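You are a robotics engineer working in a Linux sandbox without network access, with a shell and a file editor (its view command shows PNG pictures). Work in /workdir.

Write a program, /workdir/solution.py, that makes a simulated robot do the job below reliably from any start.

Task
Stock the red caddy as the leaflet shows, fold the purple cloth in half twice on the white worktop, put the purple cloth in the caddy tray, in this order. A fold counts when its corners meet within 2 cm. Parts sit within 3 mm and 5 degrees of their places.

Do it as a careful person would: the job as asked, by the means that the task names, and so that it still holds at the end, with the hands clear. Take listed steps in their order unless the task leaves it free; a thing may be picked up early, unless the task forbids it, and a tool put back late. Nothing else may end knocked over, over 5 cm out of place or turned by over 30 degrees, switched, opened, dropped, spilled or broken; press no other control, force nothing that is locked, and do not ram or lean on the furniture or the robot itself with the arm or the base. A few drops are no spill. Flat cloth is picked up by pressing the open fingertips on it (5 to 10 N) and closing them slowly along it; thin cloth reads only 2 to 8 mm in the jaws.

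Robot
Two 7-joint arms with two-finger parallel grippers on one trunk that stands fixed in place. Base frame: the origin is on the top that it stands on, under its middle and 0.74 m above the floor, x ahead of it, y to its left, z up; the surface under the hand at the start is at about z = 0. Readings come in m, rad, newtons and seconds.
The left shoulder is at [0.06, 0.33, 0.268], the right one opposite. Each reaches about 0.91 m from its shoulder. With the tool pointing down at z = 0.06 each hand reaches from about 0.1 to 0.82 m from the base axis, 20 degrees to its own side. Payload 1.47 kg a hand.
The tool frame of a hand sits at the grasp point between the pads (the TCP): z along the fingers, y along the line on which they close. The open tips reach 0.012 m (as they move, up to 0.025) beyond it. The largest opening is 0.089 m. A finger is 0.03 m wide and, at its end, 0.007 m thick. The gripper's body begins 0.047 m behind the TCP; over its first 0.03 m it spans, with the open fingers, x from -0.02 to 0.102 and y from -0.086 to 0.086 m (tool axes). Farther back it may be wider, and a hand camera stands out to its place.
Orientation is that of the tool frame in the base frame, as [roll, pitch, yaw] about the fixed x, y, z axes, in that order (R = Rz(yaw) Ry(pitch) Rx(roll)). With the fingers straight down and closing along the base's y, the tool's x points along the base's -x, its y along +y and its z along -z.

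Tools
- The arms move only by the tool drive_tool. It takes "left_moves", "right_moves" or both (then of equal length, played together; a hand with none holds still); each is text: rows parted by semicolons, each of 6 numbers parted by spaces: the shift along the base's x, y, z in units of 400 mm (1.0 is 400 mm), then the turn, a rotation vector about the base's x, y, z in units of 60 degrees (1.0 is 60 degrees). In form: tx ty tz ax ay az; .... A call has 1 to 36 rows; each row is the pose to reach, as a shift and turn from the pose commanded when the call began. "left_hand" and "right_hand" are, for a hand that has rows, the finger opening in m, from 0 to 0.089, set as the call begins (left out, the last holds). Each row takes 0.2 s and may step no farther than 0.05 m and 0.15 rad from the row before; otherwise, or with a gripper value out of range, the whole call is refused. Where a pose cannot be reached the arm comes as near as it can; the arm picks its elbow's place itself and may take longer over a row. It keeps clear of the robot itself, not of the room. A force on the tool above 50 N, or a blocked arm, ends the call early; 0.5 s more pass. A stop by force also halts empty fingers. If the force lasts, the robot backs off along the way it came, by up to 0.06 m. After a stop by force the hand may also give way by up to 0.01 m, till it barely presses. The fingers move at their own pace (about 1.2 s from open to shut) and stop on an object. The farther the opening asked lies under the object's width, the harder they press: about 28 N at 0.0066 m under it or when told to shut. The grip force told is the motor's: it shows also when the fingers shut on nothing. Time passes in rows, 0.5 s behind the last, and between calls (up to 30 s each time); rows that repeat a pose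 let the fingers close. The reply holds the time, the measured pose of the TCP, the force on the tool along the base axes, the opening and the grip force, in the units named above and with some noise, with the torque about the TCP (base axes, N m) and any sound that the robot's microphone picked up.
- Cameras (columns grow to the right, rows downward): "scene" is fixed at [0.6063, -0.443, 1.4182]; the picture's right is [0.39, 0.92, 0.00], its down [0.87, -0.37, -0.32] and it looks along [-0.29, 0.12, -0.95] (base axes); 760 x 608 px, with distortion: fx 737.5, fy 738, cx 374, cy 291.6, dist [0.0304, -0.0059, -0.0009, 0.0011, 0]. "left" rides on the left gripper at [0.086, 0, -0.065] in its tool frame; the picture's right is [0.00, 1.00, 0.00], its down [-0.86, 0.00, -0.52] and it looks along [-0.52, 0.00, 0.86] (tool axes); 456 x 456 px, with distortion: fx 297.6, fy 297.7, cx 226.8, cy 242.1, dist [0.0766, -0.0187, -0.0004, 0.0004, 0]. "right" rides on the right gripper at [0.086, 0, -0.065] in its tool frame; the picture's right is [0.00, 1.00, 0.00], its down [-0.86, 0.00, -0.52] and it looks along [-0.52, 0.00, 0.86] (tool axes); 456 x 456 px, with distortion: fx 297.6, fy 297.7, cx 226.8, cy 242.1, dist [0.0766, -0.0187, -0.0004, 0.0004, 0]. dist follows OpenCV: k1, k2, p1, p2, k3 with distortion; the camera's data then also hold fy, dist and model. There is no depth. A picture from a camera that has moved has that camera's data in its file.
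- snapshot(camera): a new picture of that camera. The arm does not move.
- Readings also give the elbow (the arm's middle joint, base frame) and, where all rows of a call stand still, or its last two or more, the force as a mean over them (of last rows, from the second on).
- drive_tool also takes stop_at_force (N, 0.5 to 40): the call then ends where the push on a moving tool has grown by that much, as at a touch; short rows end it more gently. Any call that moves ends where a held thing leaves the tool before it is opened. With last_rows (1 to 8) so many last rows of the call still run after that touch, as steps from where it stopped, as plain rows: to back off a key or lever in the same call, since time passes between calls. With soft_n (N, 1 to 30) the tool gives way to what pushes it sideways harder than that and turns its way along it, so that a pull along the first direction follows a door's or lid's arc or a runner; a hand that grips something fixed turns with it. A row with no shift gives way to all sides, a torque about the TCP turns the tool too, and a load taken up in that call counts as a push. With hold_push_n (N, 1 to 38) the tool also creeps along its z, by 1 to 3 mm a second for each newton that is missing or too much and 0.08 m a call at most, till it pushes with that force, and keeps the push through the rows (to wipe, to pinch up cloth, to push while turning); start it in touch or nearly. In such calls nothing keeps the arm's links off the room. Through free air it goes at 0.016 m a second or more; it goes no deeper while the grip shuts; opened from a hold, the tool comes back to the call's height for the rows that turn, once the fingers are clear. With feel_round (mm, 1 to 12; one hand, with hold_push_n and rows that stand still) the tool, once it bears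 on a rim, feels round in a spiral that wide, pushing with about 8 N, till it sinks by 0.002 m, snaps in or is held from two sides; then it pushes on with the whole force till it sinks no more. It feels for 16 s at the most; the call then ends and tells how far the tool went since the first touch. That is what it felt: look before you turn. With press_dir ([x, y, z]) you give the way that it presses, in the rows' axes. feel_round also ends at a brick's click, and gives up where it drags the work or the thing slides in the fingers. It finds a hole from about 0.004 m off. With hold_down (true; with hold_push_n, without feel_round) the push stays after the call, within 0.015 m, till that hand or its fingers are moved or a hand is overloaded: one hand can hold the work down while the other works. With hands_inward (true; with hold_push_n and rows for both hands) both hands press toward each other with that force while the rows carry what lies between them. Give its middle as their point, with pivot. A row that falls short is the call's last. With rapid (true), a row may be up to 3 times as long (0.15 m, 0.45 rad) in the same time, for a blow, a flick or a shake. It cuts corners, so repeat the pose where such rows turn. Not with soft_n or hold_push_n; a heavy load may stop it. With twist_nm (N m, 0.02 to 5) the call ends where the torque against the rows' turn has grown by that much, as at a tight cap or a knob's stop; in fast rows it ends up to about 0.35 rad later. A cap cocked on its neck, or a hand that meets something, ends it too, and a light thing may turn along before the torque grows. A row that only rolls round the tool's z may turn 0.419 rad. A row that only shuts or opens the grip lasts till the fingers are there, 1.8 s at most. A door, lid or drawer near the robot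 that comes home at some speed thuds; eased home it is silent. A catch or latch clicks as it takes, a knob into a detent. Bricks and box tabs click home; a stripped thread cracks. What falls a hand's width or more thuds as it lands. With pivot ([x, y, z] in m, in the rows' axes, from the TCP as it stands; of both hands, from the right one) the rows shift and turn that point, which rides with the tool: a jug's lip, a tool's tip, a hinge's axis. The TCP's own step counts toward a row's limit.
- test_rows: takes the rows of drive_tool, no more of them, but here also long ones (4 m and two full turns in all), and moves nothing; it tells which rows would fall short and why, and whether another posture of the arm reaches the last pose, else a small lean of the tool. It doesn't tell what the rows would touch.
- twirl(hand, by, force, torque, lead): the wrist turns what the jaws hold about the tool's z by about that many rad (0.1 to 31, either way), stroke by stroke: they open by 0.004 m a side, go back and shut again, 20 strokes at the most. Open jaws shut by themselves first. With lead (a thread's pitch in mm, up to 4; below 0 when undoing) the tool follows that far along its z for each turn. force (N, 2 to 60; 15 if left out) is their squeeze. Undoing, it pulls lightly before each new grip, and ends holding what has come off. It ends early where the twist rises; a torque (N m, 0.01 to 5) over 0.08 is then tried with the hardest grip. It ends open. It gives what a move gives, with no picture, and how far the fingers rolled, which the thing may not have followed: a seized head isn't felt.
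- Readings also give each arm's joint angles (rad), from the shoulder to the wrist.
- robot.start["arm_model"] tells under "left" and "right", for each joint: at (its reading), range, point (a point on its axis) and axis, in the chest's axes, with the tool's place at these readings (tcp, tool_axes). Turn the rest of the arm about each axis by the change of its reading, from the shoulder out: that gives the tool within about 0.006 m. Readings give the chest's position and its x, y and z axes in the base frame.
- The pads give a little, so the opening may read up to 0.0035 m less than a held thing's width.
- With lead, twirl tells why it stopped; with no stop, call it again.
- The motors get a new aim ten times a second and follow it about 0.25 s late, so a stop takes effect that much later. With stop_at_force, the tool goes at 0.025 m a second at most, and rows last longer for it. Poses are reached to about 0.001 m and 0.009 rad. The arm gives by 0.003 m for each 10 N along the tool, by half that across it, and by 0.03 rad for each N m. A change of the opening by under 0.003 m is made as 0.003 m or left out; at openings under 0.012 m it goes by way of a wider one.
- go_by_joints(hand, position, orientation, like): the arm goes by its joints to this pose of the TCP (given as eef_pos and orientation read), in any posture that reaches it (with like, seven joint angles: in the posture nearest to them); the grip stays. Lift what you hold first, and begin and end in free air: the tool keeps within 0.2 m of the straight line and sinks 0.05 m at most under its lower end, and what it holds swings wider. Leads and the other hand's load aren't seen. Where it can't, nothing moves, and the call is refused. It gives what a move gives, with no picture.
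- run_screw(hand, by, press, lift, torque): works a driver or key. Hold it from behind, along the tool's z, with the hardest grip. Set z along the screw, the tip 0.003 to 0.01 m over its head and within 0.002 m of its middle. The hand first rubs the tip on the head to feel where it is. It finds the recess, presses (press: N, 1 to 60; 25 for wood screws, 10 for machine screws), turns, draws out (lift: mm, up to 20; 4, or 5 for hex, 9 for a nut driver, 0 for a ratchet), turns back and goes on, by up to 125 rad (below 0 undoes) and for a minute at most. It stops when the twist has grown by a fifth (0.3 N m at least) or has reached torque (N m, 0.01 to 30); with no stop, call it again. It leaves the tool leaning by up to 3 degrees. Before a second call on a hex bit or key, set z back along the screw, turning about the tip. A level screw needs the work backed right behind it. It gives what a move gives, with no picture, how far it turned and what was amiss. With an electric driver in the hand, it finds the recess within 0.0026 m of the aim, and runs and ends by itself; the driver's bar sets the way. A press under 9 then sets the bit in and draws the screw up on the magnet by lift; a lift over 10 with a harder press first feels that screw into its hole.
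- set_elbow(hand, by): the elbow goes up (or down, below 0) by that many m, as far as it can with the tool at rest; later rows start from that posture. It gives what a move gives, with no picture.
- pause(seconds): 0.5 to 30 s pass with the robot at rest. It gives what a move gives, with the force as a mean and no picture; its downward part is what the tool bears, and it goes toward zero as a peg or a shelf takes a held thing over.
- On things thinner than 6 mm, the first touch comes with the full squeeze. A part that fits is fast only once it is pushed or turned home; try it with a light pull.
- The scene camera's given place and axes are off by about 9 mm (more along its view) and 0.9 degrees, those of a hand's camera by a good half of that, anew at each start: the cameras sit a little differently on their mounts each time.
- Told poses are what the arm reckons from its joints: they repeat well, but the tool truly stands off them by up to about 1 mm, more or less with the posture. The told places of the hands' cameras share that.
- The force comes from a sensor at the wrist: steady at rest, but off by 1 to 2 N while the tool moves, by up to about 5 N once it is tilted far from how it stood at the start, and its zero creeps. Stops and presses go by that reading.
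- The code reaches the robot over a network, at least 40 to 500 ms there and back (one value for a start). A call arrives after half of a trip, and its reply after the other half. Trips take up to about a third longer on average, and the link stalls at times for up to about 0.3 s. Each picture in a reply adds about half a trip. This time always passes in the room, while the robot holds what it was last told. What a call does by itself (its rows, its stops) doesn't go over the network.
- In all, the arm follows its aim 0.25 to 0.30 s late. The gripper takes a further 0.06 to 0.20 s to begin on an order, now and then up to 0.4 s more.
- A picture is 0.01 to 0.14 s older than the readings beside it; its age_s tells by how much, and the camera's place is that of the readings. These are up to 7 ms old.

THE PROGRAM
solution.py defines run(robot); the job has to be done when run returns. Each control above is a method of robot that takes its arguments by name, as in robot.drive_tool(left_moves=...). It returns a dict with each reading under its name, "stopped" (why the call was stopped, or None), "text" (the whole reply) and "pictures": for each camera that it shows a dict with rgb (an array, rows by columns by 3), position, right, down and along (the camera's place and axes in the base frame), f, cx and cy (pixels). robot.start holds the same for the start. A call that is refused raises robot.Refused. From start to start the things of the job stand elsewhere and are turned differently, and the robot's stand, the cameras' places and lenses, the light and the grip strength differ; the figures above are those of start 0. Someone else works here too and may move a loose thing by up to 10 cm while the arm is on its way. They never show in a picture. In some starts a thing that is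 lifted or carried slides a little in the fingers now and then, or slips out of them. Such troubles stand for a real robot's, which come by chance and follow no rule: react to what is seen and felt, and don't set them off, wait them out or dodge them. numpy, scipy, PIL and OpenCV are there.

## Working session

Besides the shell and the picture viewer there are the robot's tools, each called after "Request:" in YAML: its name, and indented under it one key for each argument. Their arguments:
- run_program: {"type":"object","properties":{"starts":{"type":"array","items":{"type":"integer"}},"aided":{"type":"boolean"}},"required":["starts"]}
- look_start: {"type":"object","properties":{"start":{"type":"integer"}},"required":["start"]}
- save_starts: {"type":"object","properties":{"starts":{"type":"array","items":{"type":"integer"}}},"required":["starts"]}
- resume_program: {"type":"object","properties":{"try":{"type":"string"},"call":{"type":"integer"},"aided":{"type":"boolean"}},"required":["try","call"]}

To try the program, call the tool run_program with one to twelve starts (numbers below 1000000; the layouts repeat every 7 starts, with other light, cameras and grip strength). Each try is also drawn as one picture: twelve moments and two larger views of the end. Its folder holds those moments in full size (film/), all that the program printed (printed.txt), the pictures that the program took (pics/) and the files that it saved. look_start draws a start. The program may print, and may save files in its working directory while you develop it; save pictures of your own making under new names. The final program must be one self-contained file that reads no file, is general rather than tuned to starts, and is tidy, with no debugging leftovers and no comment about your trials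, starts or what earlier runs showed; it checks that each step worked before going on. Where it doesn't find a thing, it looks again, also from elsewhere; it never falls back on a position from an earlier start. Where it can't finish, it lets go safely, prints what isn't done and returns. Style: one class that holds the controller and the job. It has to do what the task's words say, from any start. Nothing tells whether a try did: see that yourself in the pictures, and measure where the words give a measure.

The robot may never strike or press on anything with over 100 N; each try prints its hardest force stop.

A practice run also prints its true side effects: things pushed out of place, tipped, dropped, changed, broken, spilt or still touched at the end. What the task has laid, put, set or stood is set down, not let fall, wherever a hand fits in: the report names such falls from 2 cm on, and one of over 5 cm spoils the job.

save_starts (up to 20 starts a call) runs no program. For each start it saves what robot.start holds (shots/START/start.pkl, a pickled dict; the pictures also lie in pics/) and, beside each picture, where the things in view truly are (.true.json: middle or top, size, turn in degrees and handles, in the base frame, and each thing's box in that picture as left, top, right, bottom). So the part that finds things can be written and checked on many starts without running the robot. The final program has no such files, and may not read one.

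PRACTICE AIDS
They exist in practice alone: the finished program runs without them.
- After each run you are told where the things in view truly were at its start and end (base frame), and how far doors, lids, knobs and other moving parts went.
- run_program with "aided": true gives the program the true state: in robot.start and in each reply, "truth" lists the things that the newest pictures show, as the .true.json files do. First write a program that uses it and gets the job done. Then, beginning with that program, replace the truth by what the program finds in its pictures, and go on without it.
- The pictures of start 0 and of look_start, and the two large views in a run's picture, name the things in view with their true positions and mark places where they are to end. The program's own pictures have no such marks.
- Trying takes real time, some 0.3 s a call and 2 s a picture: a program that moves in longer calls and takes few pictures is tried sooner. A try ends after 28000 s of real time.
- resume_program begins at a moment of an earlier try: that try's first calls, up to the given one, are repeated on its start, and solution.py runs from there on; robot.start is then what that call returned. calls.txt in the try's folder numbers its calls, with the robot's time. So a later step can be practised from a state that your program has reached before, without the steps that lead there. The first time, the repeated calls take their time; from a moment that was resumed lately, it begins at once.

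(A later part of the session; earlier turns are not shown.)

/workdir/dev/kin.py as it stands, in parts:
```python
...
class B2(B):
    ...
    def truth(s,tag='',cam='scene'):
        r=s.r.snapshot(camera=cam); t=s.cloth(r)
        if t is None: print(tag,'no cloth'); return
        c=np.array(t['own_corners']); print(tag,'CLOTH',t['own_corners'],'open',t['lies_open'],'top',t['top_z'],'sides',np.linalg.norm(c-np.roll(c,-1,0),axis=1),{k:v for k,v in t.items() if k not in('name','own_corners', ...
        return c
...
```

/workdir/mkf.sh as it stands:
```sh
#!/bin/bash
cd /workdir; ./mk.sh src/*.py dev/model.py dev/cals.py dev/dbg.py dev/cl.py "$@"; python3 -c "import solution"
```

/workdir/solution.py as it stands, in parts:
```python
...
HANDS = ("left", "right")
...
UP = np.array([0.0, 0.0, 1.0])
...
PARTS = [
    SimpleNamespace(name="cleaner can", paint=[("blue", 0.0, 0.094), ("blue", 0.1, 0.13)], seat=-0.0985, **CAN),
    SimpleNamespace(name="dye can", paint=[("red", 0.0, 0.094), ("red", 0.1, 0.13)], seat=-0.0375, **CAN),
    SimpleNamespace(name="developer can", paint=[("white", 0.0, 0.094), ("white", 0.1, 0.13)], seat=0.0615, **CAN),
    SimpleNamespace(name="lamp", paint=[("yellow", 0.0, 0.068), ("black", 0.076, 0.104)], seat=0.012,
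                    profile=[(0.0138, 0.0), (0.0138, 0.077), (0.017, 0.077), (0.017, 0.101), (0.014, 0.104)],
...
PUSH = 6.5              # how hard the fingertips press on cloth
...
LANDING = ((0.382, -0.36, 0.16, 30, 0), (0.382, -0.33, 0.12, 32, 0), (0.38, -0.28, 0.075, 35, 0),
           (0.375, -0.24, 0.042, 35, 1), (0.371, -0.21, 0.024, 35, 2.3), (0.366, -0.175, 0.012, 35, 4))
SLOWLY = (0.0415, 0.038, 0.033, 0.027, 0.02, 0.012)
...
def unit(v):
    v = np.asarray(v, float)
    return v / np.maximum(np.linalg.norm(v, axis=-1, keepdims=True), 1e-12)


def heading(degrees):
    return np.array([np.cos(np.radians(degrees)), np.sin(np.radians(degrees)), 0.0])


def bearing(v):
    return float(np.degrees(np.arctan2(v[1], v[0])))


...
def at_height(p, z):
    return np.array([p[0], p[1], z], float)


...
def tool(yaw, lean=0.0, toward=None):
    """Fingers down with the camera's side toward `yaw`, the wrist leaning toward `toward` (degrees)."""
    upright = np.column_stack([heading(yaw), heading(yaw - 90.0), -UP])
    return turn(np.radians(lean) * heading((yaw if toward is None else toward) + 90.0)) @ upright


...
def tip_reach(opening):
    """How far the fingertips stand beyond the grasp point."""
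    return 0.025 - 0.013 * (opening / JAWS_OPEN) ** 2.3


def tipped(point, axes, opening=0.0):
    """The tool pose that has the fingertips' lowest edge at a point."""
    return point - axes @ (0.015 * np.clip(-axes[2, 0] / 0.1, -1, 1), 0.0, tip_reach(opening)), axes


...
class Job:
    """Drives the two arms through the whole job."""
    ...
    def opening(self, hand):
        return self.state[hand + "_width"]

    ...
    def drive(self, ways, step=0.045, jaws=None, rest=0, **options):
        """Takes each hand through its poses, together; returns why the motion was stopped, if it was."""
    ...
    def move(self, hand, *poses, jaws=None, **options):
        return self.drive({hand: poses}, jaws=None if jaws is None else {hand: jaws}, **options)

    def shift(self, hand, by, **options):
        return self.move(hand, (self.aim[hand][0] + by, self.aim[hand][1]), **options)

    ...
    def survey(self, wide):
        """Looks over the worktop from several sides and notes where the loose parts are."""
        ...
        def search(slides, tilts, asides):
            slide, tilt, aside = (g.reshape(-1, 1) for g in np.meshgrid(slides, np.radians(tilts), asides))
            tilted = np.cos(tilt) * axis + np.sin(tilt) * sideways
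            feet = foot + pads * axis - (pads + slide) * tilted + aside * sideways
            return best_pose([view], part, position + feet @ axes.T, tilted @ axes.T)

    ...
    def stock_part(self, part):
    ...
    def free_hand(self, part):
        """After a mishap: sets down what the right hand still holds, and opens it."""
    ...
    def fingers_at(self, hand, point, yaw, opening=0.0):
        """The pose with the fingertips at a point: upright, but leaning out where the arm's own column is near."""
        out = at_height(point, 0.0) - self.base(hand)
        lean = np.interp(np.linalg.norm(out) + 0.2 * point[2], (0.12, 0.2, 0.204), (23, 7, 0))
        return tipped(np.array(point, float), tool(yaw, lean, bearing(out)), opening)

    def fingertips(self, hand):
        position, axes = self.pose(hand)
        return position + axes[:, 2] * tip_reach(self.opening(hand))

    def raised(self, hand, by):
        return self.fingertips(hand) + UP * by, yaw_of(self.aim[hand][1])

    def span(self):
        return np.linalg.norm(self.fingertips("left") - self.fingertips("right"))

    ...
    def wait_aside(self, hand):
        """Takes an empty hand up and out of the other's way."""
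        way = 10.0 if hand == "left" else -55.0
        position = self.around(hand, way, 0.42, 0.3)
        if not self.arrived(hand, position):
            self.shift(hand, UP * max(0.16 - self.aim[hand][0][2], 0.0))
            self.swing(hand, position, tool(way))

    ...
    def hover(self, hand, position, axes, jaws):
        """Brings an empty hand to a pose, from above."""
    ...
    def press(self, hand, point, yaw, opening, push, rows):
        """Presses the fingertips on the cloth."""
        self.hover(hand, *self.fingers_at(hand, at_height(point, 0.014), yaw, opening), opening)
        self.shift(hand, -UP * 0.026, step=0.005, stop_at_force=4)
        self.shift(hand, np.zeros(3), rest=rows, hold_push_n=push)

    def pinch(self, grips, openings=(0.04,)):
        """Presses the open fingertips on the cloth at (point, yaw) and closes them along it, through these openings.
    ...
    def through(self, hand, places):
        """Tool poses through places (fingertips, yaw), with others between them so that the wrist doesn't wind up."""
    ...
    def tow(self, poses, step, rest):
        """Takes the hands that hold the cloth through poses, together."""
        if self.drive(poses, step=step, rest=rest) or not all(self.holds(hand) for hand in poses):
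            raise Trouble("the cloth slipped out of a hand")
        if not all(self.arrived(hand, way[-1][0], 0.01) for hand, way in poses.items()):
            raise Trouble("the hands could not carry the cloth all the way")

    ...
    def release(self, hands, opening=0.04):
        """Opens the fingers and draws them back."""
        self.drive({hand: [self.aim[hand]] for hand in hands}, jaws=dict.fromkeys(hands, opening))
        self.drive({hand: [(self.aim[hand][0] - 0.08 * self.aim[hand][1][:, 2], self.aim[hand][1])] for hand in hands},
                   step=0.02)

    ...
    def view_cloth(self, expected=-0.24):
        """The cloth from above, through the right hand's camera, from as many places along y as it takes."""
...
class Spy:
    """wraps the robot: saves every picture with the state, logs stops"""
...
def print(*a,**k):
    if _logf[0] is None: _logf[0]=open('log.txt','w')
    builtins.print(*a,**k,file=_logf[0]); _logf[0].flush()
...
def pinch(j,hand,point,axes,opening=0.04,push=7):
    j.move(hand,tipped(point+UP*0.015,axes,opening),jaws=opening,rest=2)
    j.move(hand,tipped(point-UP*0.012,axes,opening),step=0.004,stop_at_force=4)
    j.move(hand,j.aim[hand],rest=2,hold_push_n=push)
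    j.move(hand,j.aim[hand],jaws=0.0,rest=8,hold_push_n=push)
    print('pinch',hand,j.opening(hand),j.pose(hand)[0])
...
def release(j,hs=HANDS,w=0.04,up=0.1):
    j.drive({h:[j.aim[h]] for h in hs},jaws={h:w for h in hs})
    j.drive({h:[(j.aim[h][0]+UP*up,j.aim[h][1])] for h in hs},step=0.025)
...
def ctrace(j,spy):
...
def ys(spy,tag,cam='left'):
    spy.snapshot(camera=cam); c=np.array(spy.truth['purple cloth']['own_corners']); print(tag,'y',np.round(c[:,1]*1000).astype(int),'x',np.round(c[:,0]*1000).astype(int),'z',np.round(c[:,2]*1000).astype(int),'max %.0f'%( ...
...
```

```bash
cd /workdir; cat dev/p8.py dev/f8.py dev/f6s.sh dev/f7.py dev/x.py dev/f1.py
```

```text
BASE=1005
KINDS=[dict(),dict(last='p'),dict(mode='p',w=0.046),dict(ss=(13,78,142)),dict(ss=(13,78,142),mode='p',w=0.046),dict(ss=(13,45,77,110,142),w=0.034),
dict(dy=0.003),dict(dy=-0.005),dict(kind='arch',lift=0.06,mode='p',w=0.046,dy=-0.003),dict(kind='arch',lift=0.08,mode='p',w=0.046,dy=-0.004),dict(kind='arch',lift=0.09,w=0.06,z=0.012,dy=-0.004),dict(mode='p',w=0.046,dy=0.003)]
import os,re
class Done(Exception): pass
def schedule(w):
    out=[w,w-0.0035]
    while out[-1]>0.0195: out.append(out[-1]-min(0.005+0.001*len(out),0.008))
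    return [x for x in out if x>0.015]+[0.012]
def run(robot):
    n=int(re.search(r'start(\d+)',os.getcwd()).group(1)); P=dict(kind='walk',ss=(13,56,99,142),mode='h',last=None,w=0.04,z=0.006,dy=-0.001,dy0=0.0,lift=0.06,push=PUSH); P.update(KINDS[(n-BASE)//7])
    spy=Spy(robot); j=Job(spy); spy.limit=1100; print('KIND',KINDS[(n-BASE)//7])
    ctrace(j,spy)
    def st2():
        j.survey(wide=False)
        for attempt in range(5):
            try:
                if attempt: j.free_hand(PARTS[0]); j.survey(wide=True)
                j.stock_part(PARTS[0]); break
            except Trouble as e: print('stock',e)
        j.stocked=list(PARTS); j.loose={}
        print('STOCKED',spy.last['time_s'],'real %.0f'%(time.time()-spy.t0),{h:[np.round(j.white[h],1).tolist(),np.round(j.mount[h],5).tolist(),np.round(j.caddy,5).tolist()] for h in HANDS})
    j.stock=st2
    def sh(tag): spy.tag=tag; ys(spy,'F2 s%d '%spy.n+tag+' w %.1f %.1f'%(j.opening('left')*1000,j.opening('right')*1000))
    lm=j.lift_by_midline
    def lm2(*a):
        r=lm(*a); sh('hang1'); return r
    j.lift_by_midline=lm2
    def nip(h,p,yaw,mode,w,z=None):
        if mode=='p':
            j.press(h,p,yaw,w,P['push'],3)
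            for x in schedule(w)[1:]+[0.0]: j.shift(h,np.zeros(3),jaws=x,rest=0 if x else 5,hold_push_n=P['push'])
        else:
            j.hover(h,*j.fingers_at(h,at_height(p,z or P['z']),yaw),w)
            j.set_jaws(h,0.0)
    def fold_second(c):
        j.wait_aside('right')
        t=np.array(spy.truth['purple cloth']['own_corners']); print('F2 strip y',np.round(t[:,1]*1000,1),'x',np.round(t[:,0]*1000).astype(int),'seen',np.round(c[[3,2,0,1],1]*1000,1))
        along=unit(c[2]-c[3]); left=c[2:].mean(0)+P['dy']*along; right=c[:2].mean(0)+P['dy0']*along; way=unit(left-right); L=np.linalg.norm(left-right)
        if P['kind']=='walk':
            ws=[]
            for k,s in enumerate(P['ss']):
                end=k==len(P['ss'])-1
                p=left-0.013*way if end else right+way*s/1000
                if k:
                    j.set_jaws('left',P['w']); j.shift('left',UP*0.012)
                    j.move('left',j.fingers_at('left',at_height(p,0.018),bearing(way),P['w']),step=0.02)
                nip('left',p,bearing(way),'p' if k==0 else (P['last'] or P['mode']) if end else P['mode'],0.046 if k==0 else P['w'])
                spy.tag='s%d'%s; spy.snapshot(camera='left'); ws.append(round(j.opening('left')*1000,1))
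            print('F2 walk',ws)
            nip('right',right+0.013*way,bearing(-way),P['last'] or P['mode'],P['w'])
        else:
            nip('right',right+0.013*way,bearing(-way),'p',0.046)
            back=L-np.sqrt(L*L-P['lift']**2)
            j.carry({'right':[(at_height(right+0.013*way,P['lift']),bearing(-way))]},0.01,rest=2)
            p=left-(0.006+back)*way
            j.hover('left',*j.fingers_at('left',at_height(p,0.06),bearing(way),P['w']),P['w']); sh('arch')
            nip('left',p,bearing(way),P['mode'],P['w'])
        sh('shut')
        j.carry({h:[(at_height(j.fingertips(h),0.169),yaw_of(j.aim[h][1]))] for h in HANDS},0.018,rest=2); sh('hang'); span=j.span()
        poses={h:[] for h in HANDS}
        for x,y,z,lean,ahead in P.get('landing',LANDING):
            point=np.array([x,y,z]); poses['left'].append(tipped(point,tool(0,lean,90))); poses['right'].append(j.fingers_at('right',point-span*heading(ahead),180))
        j.tow({h:w[:1] for h,w in poses.items()},0.02,4)
        j.tow({h:w[1:] for h,w in poses.items()},0.012,2)
        j.release(HANDS,0.022); j.wait_aside('left'); j.view_cloth(); ys(spy,'F2 end','right'); raise Done
    def fs(c):
        try: fold_second(c)
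        except Trouble as e: print('F2 TROUBLE',e); raise Done
    j.fold_second=fs
    sp=j.spread; cnt=[0]
    def sp2(*a):
        cnt[0]+=1
        if cnt[0]>1: print('LOST'); raise Done
        return sp(*a)
    j.spread=sp2
    try: j.run()
    except Done: pass
    except TimeoutError as e: print('GAVE UP',e)
    except Exception:
        import traceback; print('CRASH',traceback.format_exc())
    print('real %.0f'%(time.time()-spy.t0))
#!/bin/bash
for d in "$@"; do echo "== $(basename $d) $(grep KIND $d/log.txt | tr -d "' ") $(grep -o 'STOCKED [0-9]*' $d/log.txt) $(grep -c 'Trying' $d/log.txt)x $(tail -1 $d/log.txt)"; grep -e "^F2" -e LOST -e CRASH -e "^Trying" -e "Giving" $d/log.txt | grep -v "${X:-zzz}" | cut -c1-130 | sed 's/^F2 /  /'; done
import os,re
def schedule(w):
    out=[w,w-0.0035]
    while out[-1]>0.0195: out.append(out[-1]-min(0.005+0.001*len(out),0.008))
    return [x for x in out if x>0.015]+[0.012]
def close(j,ws,push=PUSH):
    k=max(map(len,ws.values())); ws={h:[w[0]]*(k-len(w))+list(w) for h,w in ws.items()}
    for i in range(k): j.drive({h:[j.aim[h]] for h in ws},jaws={h:ws[h][i] for h in ws},rest=0 if ws[list(ws)[0]][i] else 5,hold_push_n=push)
def land(j,sh,landing=LANDING):
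    j.carry({h:[(at_height(j.fingertips(h),0.169),yaw_of(j.aim[h][1]))] for h in HANDS},0.018,rest=2); sh('hang'); span=j.span()
    poses={h:[] for h in HANDS}
    for x,y,z,lean,ahead in landing:
        point=np.array([x,y,z]); poses['left'].append(tipped(point,tool(0,lean,90))); poses['right'].append(j.fingers_at('right',point-span*heading(ahead),180))
    j.tow({h:w[:1] for h,w in poses.items()},0.02,4)
    j.tow({h:w[1:] for h,w in poses.items()},0.012,2)
    j.release(HANDS,0.022)
def run(robot):
    n=int(re.search(r'start(\d+)',os.getcwd()).group(1)); spy,j=resumed(robot,n)
    def sh(tag,cam='left'): spy.tag=tag; ys(spy,'s%d %s w %.1f %.1f'%(spy.n,tag,j.opening('left')*1000,j.opening('right')*1000),cam); print('      t %.0f'%(time.time()-spy.t0))
    try:
        c=oblong(cloth_plan([j.look('right')]),(0.145,0.168),(0.3,0.325)); print('seen',np.round(c[:,:2]*1000,1).tolist())
        experiment(j,spy,sh,c)
    except Exception:
        import traceback; print('CRASH',traceback.format_exc())
    print('real %.0f'%(time.time()-spy.t0))
def experiment(j,spy,sh,c):
    along=unit(c[2]-c[3]); left=c[2:].mean(0)-0.001*along; right=c[:2].mean(0); way=unit(left-right)
    j.press('right',right+0.013*way,bearing(-way),0.046,PUSH,3)
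    j.press('left',left-0.013*way,bearing(way),0.089,PUSH,3)
    close(j,{'right':[0.042,0.036,0.028,0.02],'left':[0.085,0.078,0.069,0.06]}); sh('arch')
    close(j,{'right':[0.012,0.0]})
    j.shift('left',UP*0.008,step=0.004,rest=1); sh('lifted')
    tip=j.fingertips('left')
    for w in (0.04,0.02,0.0):
        j.move('left',j.fingers_at('left',tip,bearing(way),w),jaws=w,rest=0 if w else 3)
        sh('w%g'%w)
    j.carry({h:[(at_height(j.fingertips(h),0.169+0.012*(h=='left')),yaw_of(j.aim[h][1]))] for h in HANDS},0.018,rest=2); sh('hang')
def run(robot):
    spy=Spy(robot); j=Job(spy); spy.limit=1900
    ctrace(j,spy)
    st=j.stock
    def st2(): st(); print('STOCKED',spy.last['time_s'],'real %.0f'%(time.time()-spy.t0),{h:[np.round(j.white[h],1).tolist(),np.round(j.mount[h],5).tolist(),np.round(j.caddy,5).tolist()] for h in HANDS})
    j.stock=st2
    try: j.run()
    except TimeoutError as e: print('GAVE UP',e)
    print('real %.0f'%(time.time()-spy.t0))
```

```bash
cd /workdir; cat dev/cl.py; ls runs | tail -3; dev/f6s.sh runs/090_* | grep -e "==" -e " end" -e shut | cut -c1-150
```

```text
def resumed(robot,n):
    spy=Spy(robot); j=Job(spy)
    for h in HANDS: j.white[h],j.mount[h],j.caddy=(np.array(x) for x in CALS[n][h])
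    j.stocked=list(PARTS); spy.extra=lambda:dict(mount=dict(j.mount),white=dict(j.white),caddy=j.caddy)
    return spy,j
def scene(spy,tag=''):
    spy.tag=tag; r=spy.snapshot(camera='scene'); return corners(spy,tag)
def corners(spy,tag=''):
    t=spy.truth['purple cloth']; c=np.array(t['own_corners'])
    print(f"[{spy.last['time_s']:.0f} s{spy.n-1}]",tag,np.round(c*1000).astype(int).tolist(),'open',t.get('lies_open'),'top',t.get('top_z')); return c
def hands(j):
    for h in HANDS: print('   ',h,j.pose(h)[0],'w',j.opening(h),'F',j.state[h+'_ft_force'],'q',np.round(j.state[h+'_joint angles'],2))
def pinch(j,hand,point,axes,opening=0.04,push=7):
    j.move(hand,tipped(point+UP*0.015,axes,opening),jaws=opening,rest=2)
    j.move(hand,tipped(point-UP*0.012,axes,opening),step=0.004,stop_at_force=4)
    j.move(hand,j.aim[hand],rest=2,hold_push_n=push)
    j.move(hand,j.aim[hand],jaws=0.0,rest=8,hold_push_n=push)
    print('pinch',hand,j.opening(hand),j.pose(hand)[0])
def path(j,pts,yl,yr,RL,RR,**k):
    return j.drive({'left':[tipped([x,yl,z],RL) for x,z in pts],'right':[tipped([x,yr,z],RR) for x,z in pts]},**k)
def overview(j,spy,tag):
    j.park('left'); j.swing('right',np.array([0.30,-0.24,0.27]),tool(0,-8)); spy.tag=tag; v=j.look('right'); corners(spy,tag); return v
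def lay_forward(j,spy,yl,yr,RL,RR,x0=0.16,x1=0.40,hang=0.28):
    path(j,[(x0,hang+0.05),(x0,hang-0.01)],yl,yr,RL,RR,rest=3); corners(spy,'touch')
    path(j,[((x0+x1)/2,0.11),(x1,0.012)],yl,yr,RL,RR,step=0.02,rest=2)
def release(j,hs=HANDS,w=0.04,up=0.1):
    j.drive({h:[j.aim[h]] for h in hs},jaws={h:w for h in hs})
    j.drive({h:[(j.aim[h][0]+UP*up,j.aim[h][1])] for h in hs},step=0.025)
def taut(j,limit=3.0,step=0.008,most=30):
    for k in range(most):
        d=unit(j.aim['left'][0]-j.aim['right'][0])
        f=(np.array(j.state['right_ft_force'])-j.state['left_ft_force'])@d/2
        if f>limit: break
        j.drive({'left':[(j.aim['left'][0]+d*step/2,j.aim['left'][1])],'right':[(j.aim['right'][0]-d*step/2,j.aim['right'][1])]},rest=2)
    print('taut',np.linalg.norm(j.pose('left')[0]-j.pose('right')[0]),f)
def tip_near(j,hand,at,side,h=0.16):
    """look from straight above at the tip nearest to `at`"""
    R=tool(side); p=at_height(at+0.015*heading(side),h)-R@CAMERA_AT
    if np.linalg.norm(p-j.aim[hand][0])<0.15 and np.linalg.norm(turn_between(R,j.aim[hand][1]))<1.2: j.move(hand,(p,R),jaws=0.06,rest=1)
    else: j.swing(hand,p,R)
    v=j.look(hand); pl=cloth_plan([v]); ts=tips_of(pl)
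    return min(ts,key=lambda t:np.linalg.norm(t.at-at))
def pinch2(j,hand,point,axes,opening=0.04,push=7,slow=False):
    j.move(hand,tipped(point+UP*0.012,axes,opening),jaws=opening,rest=1)
    j.move(hand,tipped(point-UP*0.012,axes,opening),step=0.005,stop_at_force=4)
    j.move(hand,j.aim[hand],rest=2,hold_push_n=push)
    if slow:
        for w in np.arange(opening-0.008,0.011,-0.008): j.move(hand,j.aim[hand],jaws=w,rest=1,hold_push_n=push)
    j.move(hand,j.aim[hand],jaws=0.0,rest=5,hold_push_n=push)
    return j.opening(hand)
def pinch_both(j,spots,opening=0.04,push=7):
    """spots: {hand:(point,axes)}"""
    j.drive({h:[tipped(p+UP*0.012,R,opening)] for h,(p,R) in spots.items()},jaws={h:opening for h in spots},rest=1)
    for h,(p,R) in spots.items():
        j.move(h,tipped(p-UP*0.012,R,opening),step=0.005,stop_at_force=4)
        j.move(h,j.aim[h],rest=2,hold_push_n=push)
        j.move(h,j.aim[h],jaws=0.0,rest=5,hold_push_n=push)
        print('pinch',h,j.opening(h),j.pose(h)[0]-p)
def gaps(c):
    d=cdist(c,c)*1000; return ' '.join('%d%d:%.0f'%(a,b,d[a,b]) for a in range(4) for b in range(a+1,4))
def pairpath(j,pts,off,RL,RR,**k):
    off=np.array(off)
    return j.drive({'left':[tipped(np.array(p)+off,RL) for p in pts],'right':[tipped(np.array(p)-off,RR) for p in pts]},**k)
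def ctrace(j,spy):
    spy.extra=lambda:dict(mount=dict(j.mount),white=dict(j.white),caddy=j.caddy)
    trace(j,spy,['stretch','lay_out','lay_alone','take_flank','fold_first','fold_second','stow','put_down','next_step'])
    vc=j.view_cloth
    def vc2(*a):
        spy.tag='view'; pl=vc(*a)
        if pl is None: print('no plan'); return pl
        q,s=quadrangle(pl); q=q[np.argsort([(-90.0 - bearing(c - q.mean(0))) % 360 for c in q])]
        t='sides %s stray %.0f'%(np.round(np.linalg.norm(q-np.roll(q,-1,0),axis=1)*1000).astype(int),s*1000)
        if 'purple cloth' in spy.truth: c=np.array(spy.truth['purple cloth']['own_corners']); print(f"[{spy.last['time_s']:.0f} s{spy.n-1}] view",str(np.round(c*1000).astype(int).tolist()).replace(' ',''),t,'gaps',np.sort(np.round(cdist(c,c)[np.triu_indices(4,1)]*1000).astype(int))[[0,1,5]])
        else: print(f"[{spy.last['time_s']:.0f} s{spy.n-1}] view",t)
        return pl
    j.view_cloth=vc2
    ru=j.pinch
    def ru2(g,*a):
        r=ru(g,*a); print('     pinch',*['%s %s yaw %.0f w %.1f'%(h,np.round(j.fingertips(h)*1000).astype(int),yaw_of(j.pose(h)[1]),j.opening(h)*1000) for h in g]); return r
    j.pinch=ru2
    bt=j.best_tip
    def bt2(pl,h,*a):
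        t=bt(pl,h,*a)
        if t is None: print('     no tip',h); return t
        c=np.array(spy.truth['purple cloth']['own_corners']) if 'purple cloth' in spy.truth else np.zeros((4,3)); d=np.linalg.norm((c-t.at)[:,:2],axis=1)
        print('     tip',h,t.at[:2],'@%.0f'%bearing(t.out),(t.shares*100).astype(int),'corner %d at %.0f mm'%(d.argmin(),d.min()*1000)); return t
    j.best_tip=bt2
def lview(j,spy,tag):
    j.swing('left',np.array([0.3,-0.2,0.27]),tool(0,-8)); j.set_jaws('left',0.089); spy.tag=tag; v=j.look('left'); print('   ',gaps(corners(spy,tag))); return v
def shots(j,spy,tag,hs=HANDS):
    for h in hs: spy.tag=tag; spy.snapshot(camera=h)
    c=corners(spy,tag); print('    w',[j.opening(h) for h in HANDS],gaps(c))
def ys(spy,tag,cam='left'):
    spy.snapshot(camera=cam); c=np.array(spy.truth['purple cloth']['own_corners']); print(tag,'y',np.round(c[:,1]*1000).astype(int),'x',np.round(c[:,0]*1000).astype(int),'z',np.round(c[:,2]*1000).astype(int),'max %.0f'%(cdist(c,c).max()*1000))
def edge_x(j,y):
    j.hover('left',*j.fingers_at('left',(0.36,y,0.08),0,0.06),0.06)
    pl=cloth_plan([j.look('left')]); o=pl.outline; return o[np.abs(o[:,1]-y)<0.01][:,0].max()
def trial(j,spy,y,opening,push,stepw,inset=0.013):
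    x=edge_x(j,y); h='left'; z=np.zeros(3)
    j.press(h,np.array([x-inset,y,0.0]),0,opening,push,2)
    if stepw:
        for w in np.arange(opening-stepw,0.0115,-stepw): j.shift(h,z,jaws=w,hold_push_n=push)
    j.shift(h,z,jaws=0.0,rest=5,hold_push_n=push); w=j.opening(h)
    spy.tag='%g %g %g w%.1f'%(opening,push,stepw,w*1000); spy.snapshot(camera=h)
    print(spy.n-1,'y %.3f x %.3f'%(y,x),spy.tag,'z %.4f'%j.pose(h)[0][2])
    if x>0.385: j.shift(h,heading(180)*(x-0.378),step=0.005,hold_push_n=3)
    for w in np.arange(0.016,opening+0.006,0.012): j.shift(h,z,jaws=w,rest=1,hold_push_n=5)
    j.shift(h,UP*0.03); print('   ',j.pose(h)[0],j.aim[h][0],j.opening(h))
093_start1068
093_start1075
093_start1082
== 090_start146 KIND{w:0.089,dy:-0.001,rw:0.06} STOCKED 564 2x real 1265
  shut w 5.2 4.1 y [-357 -127 -125 -354] x [403 414 416 404] z [1 4 6 3] max 232
  end y [-306 -282 -277 -291] x [386 392 396 394] z [6 1 2 4] max 31
== 090_start147 KIND{w:0.089,dy:-0.0025,rw:0.06} STOCKED 243 0x real 675
  shut w 4.8 3.7 y [-364 -124 -119 -354] x [400 407 409 403] z [1 5 6 2] max 245
  end y [-307 -282 -279 -287] x [390 389 395 396] z [2 1 1 5] max 28
== 090_start148 KIND{w:0.089,dy:-0.004,rw:0.06} STOCKED 548 6x real 998
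  shut w 4.7 4.4 y [-357 -127 -124 -350] x [404 409 412 406] z [1 5 7 2] max 233
  end y [-289 -284 -277 -285] x [398 391 397 398] z [ 8  1  1 10] max 14
== 090_start149 KIND{w:0.089,dy:-0.0055,rw:0.06} STOCKED 291 1x real 760
  shut w 4.4 3.6 y [-359 -123 -116 -346] x [403 410 410 406] z [ 1  6 10  2] max 243
  end y [-290 -301 -293 -271] x [398 372 382 401] z [6 1 1 2] max 42
== 090_start150 KIND{w:0.089,dy:-0.007,rw:0.06} STOCKED 392 1x real 774
  shut w 4.4 3.6 y [-358 -125 -121 -344] x [404 409 410 408] z [2 6 8 2] max 237
  end y [-289 -292 -271 -270] x [400 372 378 403] z [ 8  3 10  3] max 38
== 090_start151 KIND{w:0.085,dy:-0.003,rw:0.06} STOCKED 260 0x real 804
  shut w 4.9 3.8 y [-360 -127 -123 -353] x [403 411 411 405] z [ 1  7 12  2] max 237
  end y [-302 -281 -277 -285] x [392 393 397 398] z [6 1 1 8] max 26
== 090_start152 KIND{w:0.085,dy:-0.0045,rw:0.06} STOCKED 242 0x real 725
  shut w 5.2 3.7 y [-365 -127 -122 -355] x [402 409 414 405] z [1 5 7 2] max 243
  end y [-305 -282 -279 -289] x [388 390 395 395] z [3 2 1 6] max 27
== 090_start153 KIND{w:0.085,dy:-0.0015,rw:0.06} STOCKED 250 0x real 779
  shut w 4.7 3.5 y [-364 -125 -119 -356] x [399 406 409 403] z [2 6 7 2] max 245
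  end y [-308 -282 -278 -288] x [390 391 397 399] z [4 1 1 8] max 31
== 090_start154 KIND{w:0.089,dy:-0.003,rw:0.068} STOCKED 360 1x real 901
  shut w 5.2 4.1 y [-354 -127 -121 -345] x [408 409 412 411] z [2 6 8 3] max 233
  end y [-289 -287 -280 -279] x [401 388 395 403] z [7 1 1 8] max 18
== 090_start155 KIND{w:0.089,dy:-0.003,rw:0.052} STOCKED 273 0x real 756
  shut w 6.5 3.4 y [-368 -129 -125 -357] x [398 411 413 400] z [1 5 7 4] max 244
  end y [-306 -283 -279 -287] x [393 393 397 398] z [2 1 1 6] max 27
== 090_start156 KIND{w:0.089,dy:-0.003,rw:0.0415} STOCKED 293 0x real 413
== 090_start157 KIND{w:0.089,dy:-0.003,rw:0.076,rdy:-0.002} STOCKED 476 2x real 881
  shut w 6.0 6.5 y [-356 -128 -125 -351] x [406 413 416 407] z [1 5 7 2] max 231
  end y [-286 -284 -279 -279] x [403 393 395 403] z [4 1 1 9] max 14
```

```bash
cd /workdir; cat > dev/p9.py <<'EOF'
BASE=1089
KINDS=[dict(),dict(w=0.046),dict(s=0.75),dict(s=0.75,w=0.046),dict(w=0.052),dict(s=0.3),dict(pre=0.008,s=0.0),dict(pre=0.008),dict(dy=-0.002),
dict(kind='scoop',tilt=6,w=0.04,s=0.25),dict(kind='scoop',tilt=12,w=0.036,s=0.25),dict(kind='scoop',tilt=8,w=0.05,s=0.25)]
EOF
cat > dev/f9.py <<'EOF'
import os,re
class Done(Exception): pass
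def schedule(w):
    out=[w,w-0.0035]
    while out[-1]>0.0195: out.append(out[-1]-min(0.003+0.001*len(out),0.007))
    return [x for x in out if x>0.015]+[0.012]
def run(robot):
    n=int(re.search(r'start(\d+)',os.getcwd()).group(1)); P=dict(kind='side',s=0.5,w=0.0415,dy=0.0,pre=0.0,push=PUSH); P.update(KINDS[(n-BASE)//7])
    spy=Spy(robot); j=Job(spy); spy.limit=1100; print('KIND',KINDS[(n-BASE)//7])
    ctrace(j,spy)
    def st2():
        j.survey(wide=False)
        for attempt in range(5):
            try:
                if attempt: j.free_hand(PARTS[0]); j.survey(wide=True)
                j.stock_part(PARTS[0]); break
            except Trouble as e: print('stock',e)
        j.stocked=list(PARTS); j.loose={}
        print('STOCKED',spy.last['time_s'],'real %.0f'%(time.time()-spy.t0),{h:[np.round(j.white[h],1).tolist(),np.round(j.mount[h],5).tolist(),np.round(j.caddy,5).tolist()] for h in HANDS})
    j.stock=st2
    def sh(tag): spy.tag=tag; ys(spy,'F2 s%d '%spy.n+tag+' w %.1f %.1f'%(j.opening('left')*1000,j.opening('right')*1000))
    if P['kind']=='scoop':
        doe=j.draw_over_edge
        j.draw_over_edge=lambda span,y,*ends: doe(span,y,*([(0.228,0.005)] if ends==((0.25,0.005),) else ends))
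    def fold_second(c):
        j.wait_aside('right')
        t=np.array(spy.truth['purple cloth']['own_corners']); print('F2 strip y',np.round(t[:,1]*1000,1),'x',np.round(t[:,0]*1000).astype(int),'seen',np.round(c[[3,2,0,1],1]*1000,1))
        along=unit(c[2]-c[3]); left=c[2:].mean(0)+P['dy']*along; right=c[:2].mean(0); way=unit(left-right); ws=schedule(P['w']); yaw=0
        if P['kind']=='side':
            j.press('left',left-0.013*way,bearing(way),ws[0],P['push'],3); j.press('right',right+0.013*way,bearing(-way),ws[0],P['push'],3)
            if P['pre']: j.drive({h:[(j.aim[h][0]-along*P['pre'],j.aim[h][1])] for h in HANDS},step=0.003,hold_push_n=P['push']); sh('pre')
            for a,b in zip(ws,ws[1:]+[0.0]):
                j.drive({h:[(j.aim[h][0]-along*P['s']*(a-max(b,0.012)),j.aim[h][1])] for h in HANDS},jaws=dict.fromkeys(HANDS,b),rest=0 if b else 5,hold_push_n=P['push'])
        else:
            yaw=-90; R=tool(bearing(way)-90,P['tilt'],bearing(way)); p=left+way*(0.006-ws[0]/2)
            pose=lambda z:(at_height(p,z)-R[:,2]*tip_reach(ws[0]),R)
            j.hover('left',*pose(0.018),ws[0]); j.shift('left',-UP*0.026,step=0.005,stop_at_force=4); j.shift('left',np.zeros(3),rest=3,hold_push_n=P['push']); sh('down')
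            for a,b in zip(ws,ws[1:]+[0.0]): j.shift('left',-way*P['s']*(a-max(b,0.012)),jaws=b,rest=0 if b else 5,hold_push_n=P['push'])
            sh('scooped')
            tip=j.fingertips('left'); R2=tool(bearing(way)-90,18,bearing(way)); j.move('left',(at_height(tip,0.006)-R2[:,2]*0.025,R2),rest=1)
            j.pinch({'right':(right+0.016*way,bearing(-way))},SLOWLY)
        sh('shut')
        j.drive({h:[(j.aim[h][0]+UP*(0.169-j.fingertips(h)[2]),j.aim[h][1])] if yaw else j.through(h,[j.raised(h,0.166)]) for h in HANDS},step=0.018,rest=2); sh('hang'); span=j.span()
        poses={h:[] for h in HANDS}
        for x,y,z,lean,ahead in P.get('landing',LANDING):
            point=np.array([x,y,z]); poses['left'].append(tipped(point,tool(yaw,lean,70 if yaw else 90))); poses['right'].append(j.fingers_at('right',point-span*heading(ahead),180))
        j.tow({h:w[:1] for h,w in poses.items()},0.02,4)
        j.tow({h:w[1:] for h,w in poses.items()},0.012,2)
        j.release(HANDS,0.022); j.wait_aside('left'); j.view_cloth(); ys(spy,'F2 end','right'); raise Done
    def fs(c):
        try: fold_second(c)
        except Trouble as e: print('F2 TROUBLE',e); raise Done
    j.fold_second=fs
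    sp=j.spread; cnt=[0]
    def sp2(*a):
        cnt[0]+=1
        if cnt[0]>1: print('LOST'); raise Done
        return sp(*a)
    j.spread=sp2
    try: j.run()
    except Done: pass
    except TimeoutError as e: print('GAVE UP',e)
    except Exception:
        import traceback; print('CRASH',traceback.format_exc())
    print('real %.0f'%(time.time()-spy.t0))
EOF
./mkf.sh dev/p9.py dev/f9.py; python3 -c "
import solution as s
for w in (0.0415,0.046,0.052,0.036): print(s.schedule(w))
print([1089+7*k for k in range(12)], 1089%7)"
```

```text
[0.0415, 0.038, 0.033, 0.027000000000000003, 0.020000000000000004, 0.012]
[0.046, 0.042499999999999996, 0.0375, 0.0315, 0.0245, 0.0175, 0.012]
[0.052, 0.048499999999999995, 0.0435, 0.0375, 0.0305, 0.0235, 0.0165, 0.012]
[0.036, 0.032499999999999994, 0.027499999999999993, 0.02149999999999999, 0.012]
[1089, 1096, 1103, 1110, 1117, 1124, 1131, 1138, 1145, 1152, 1159, 1166] 4
```

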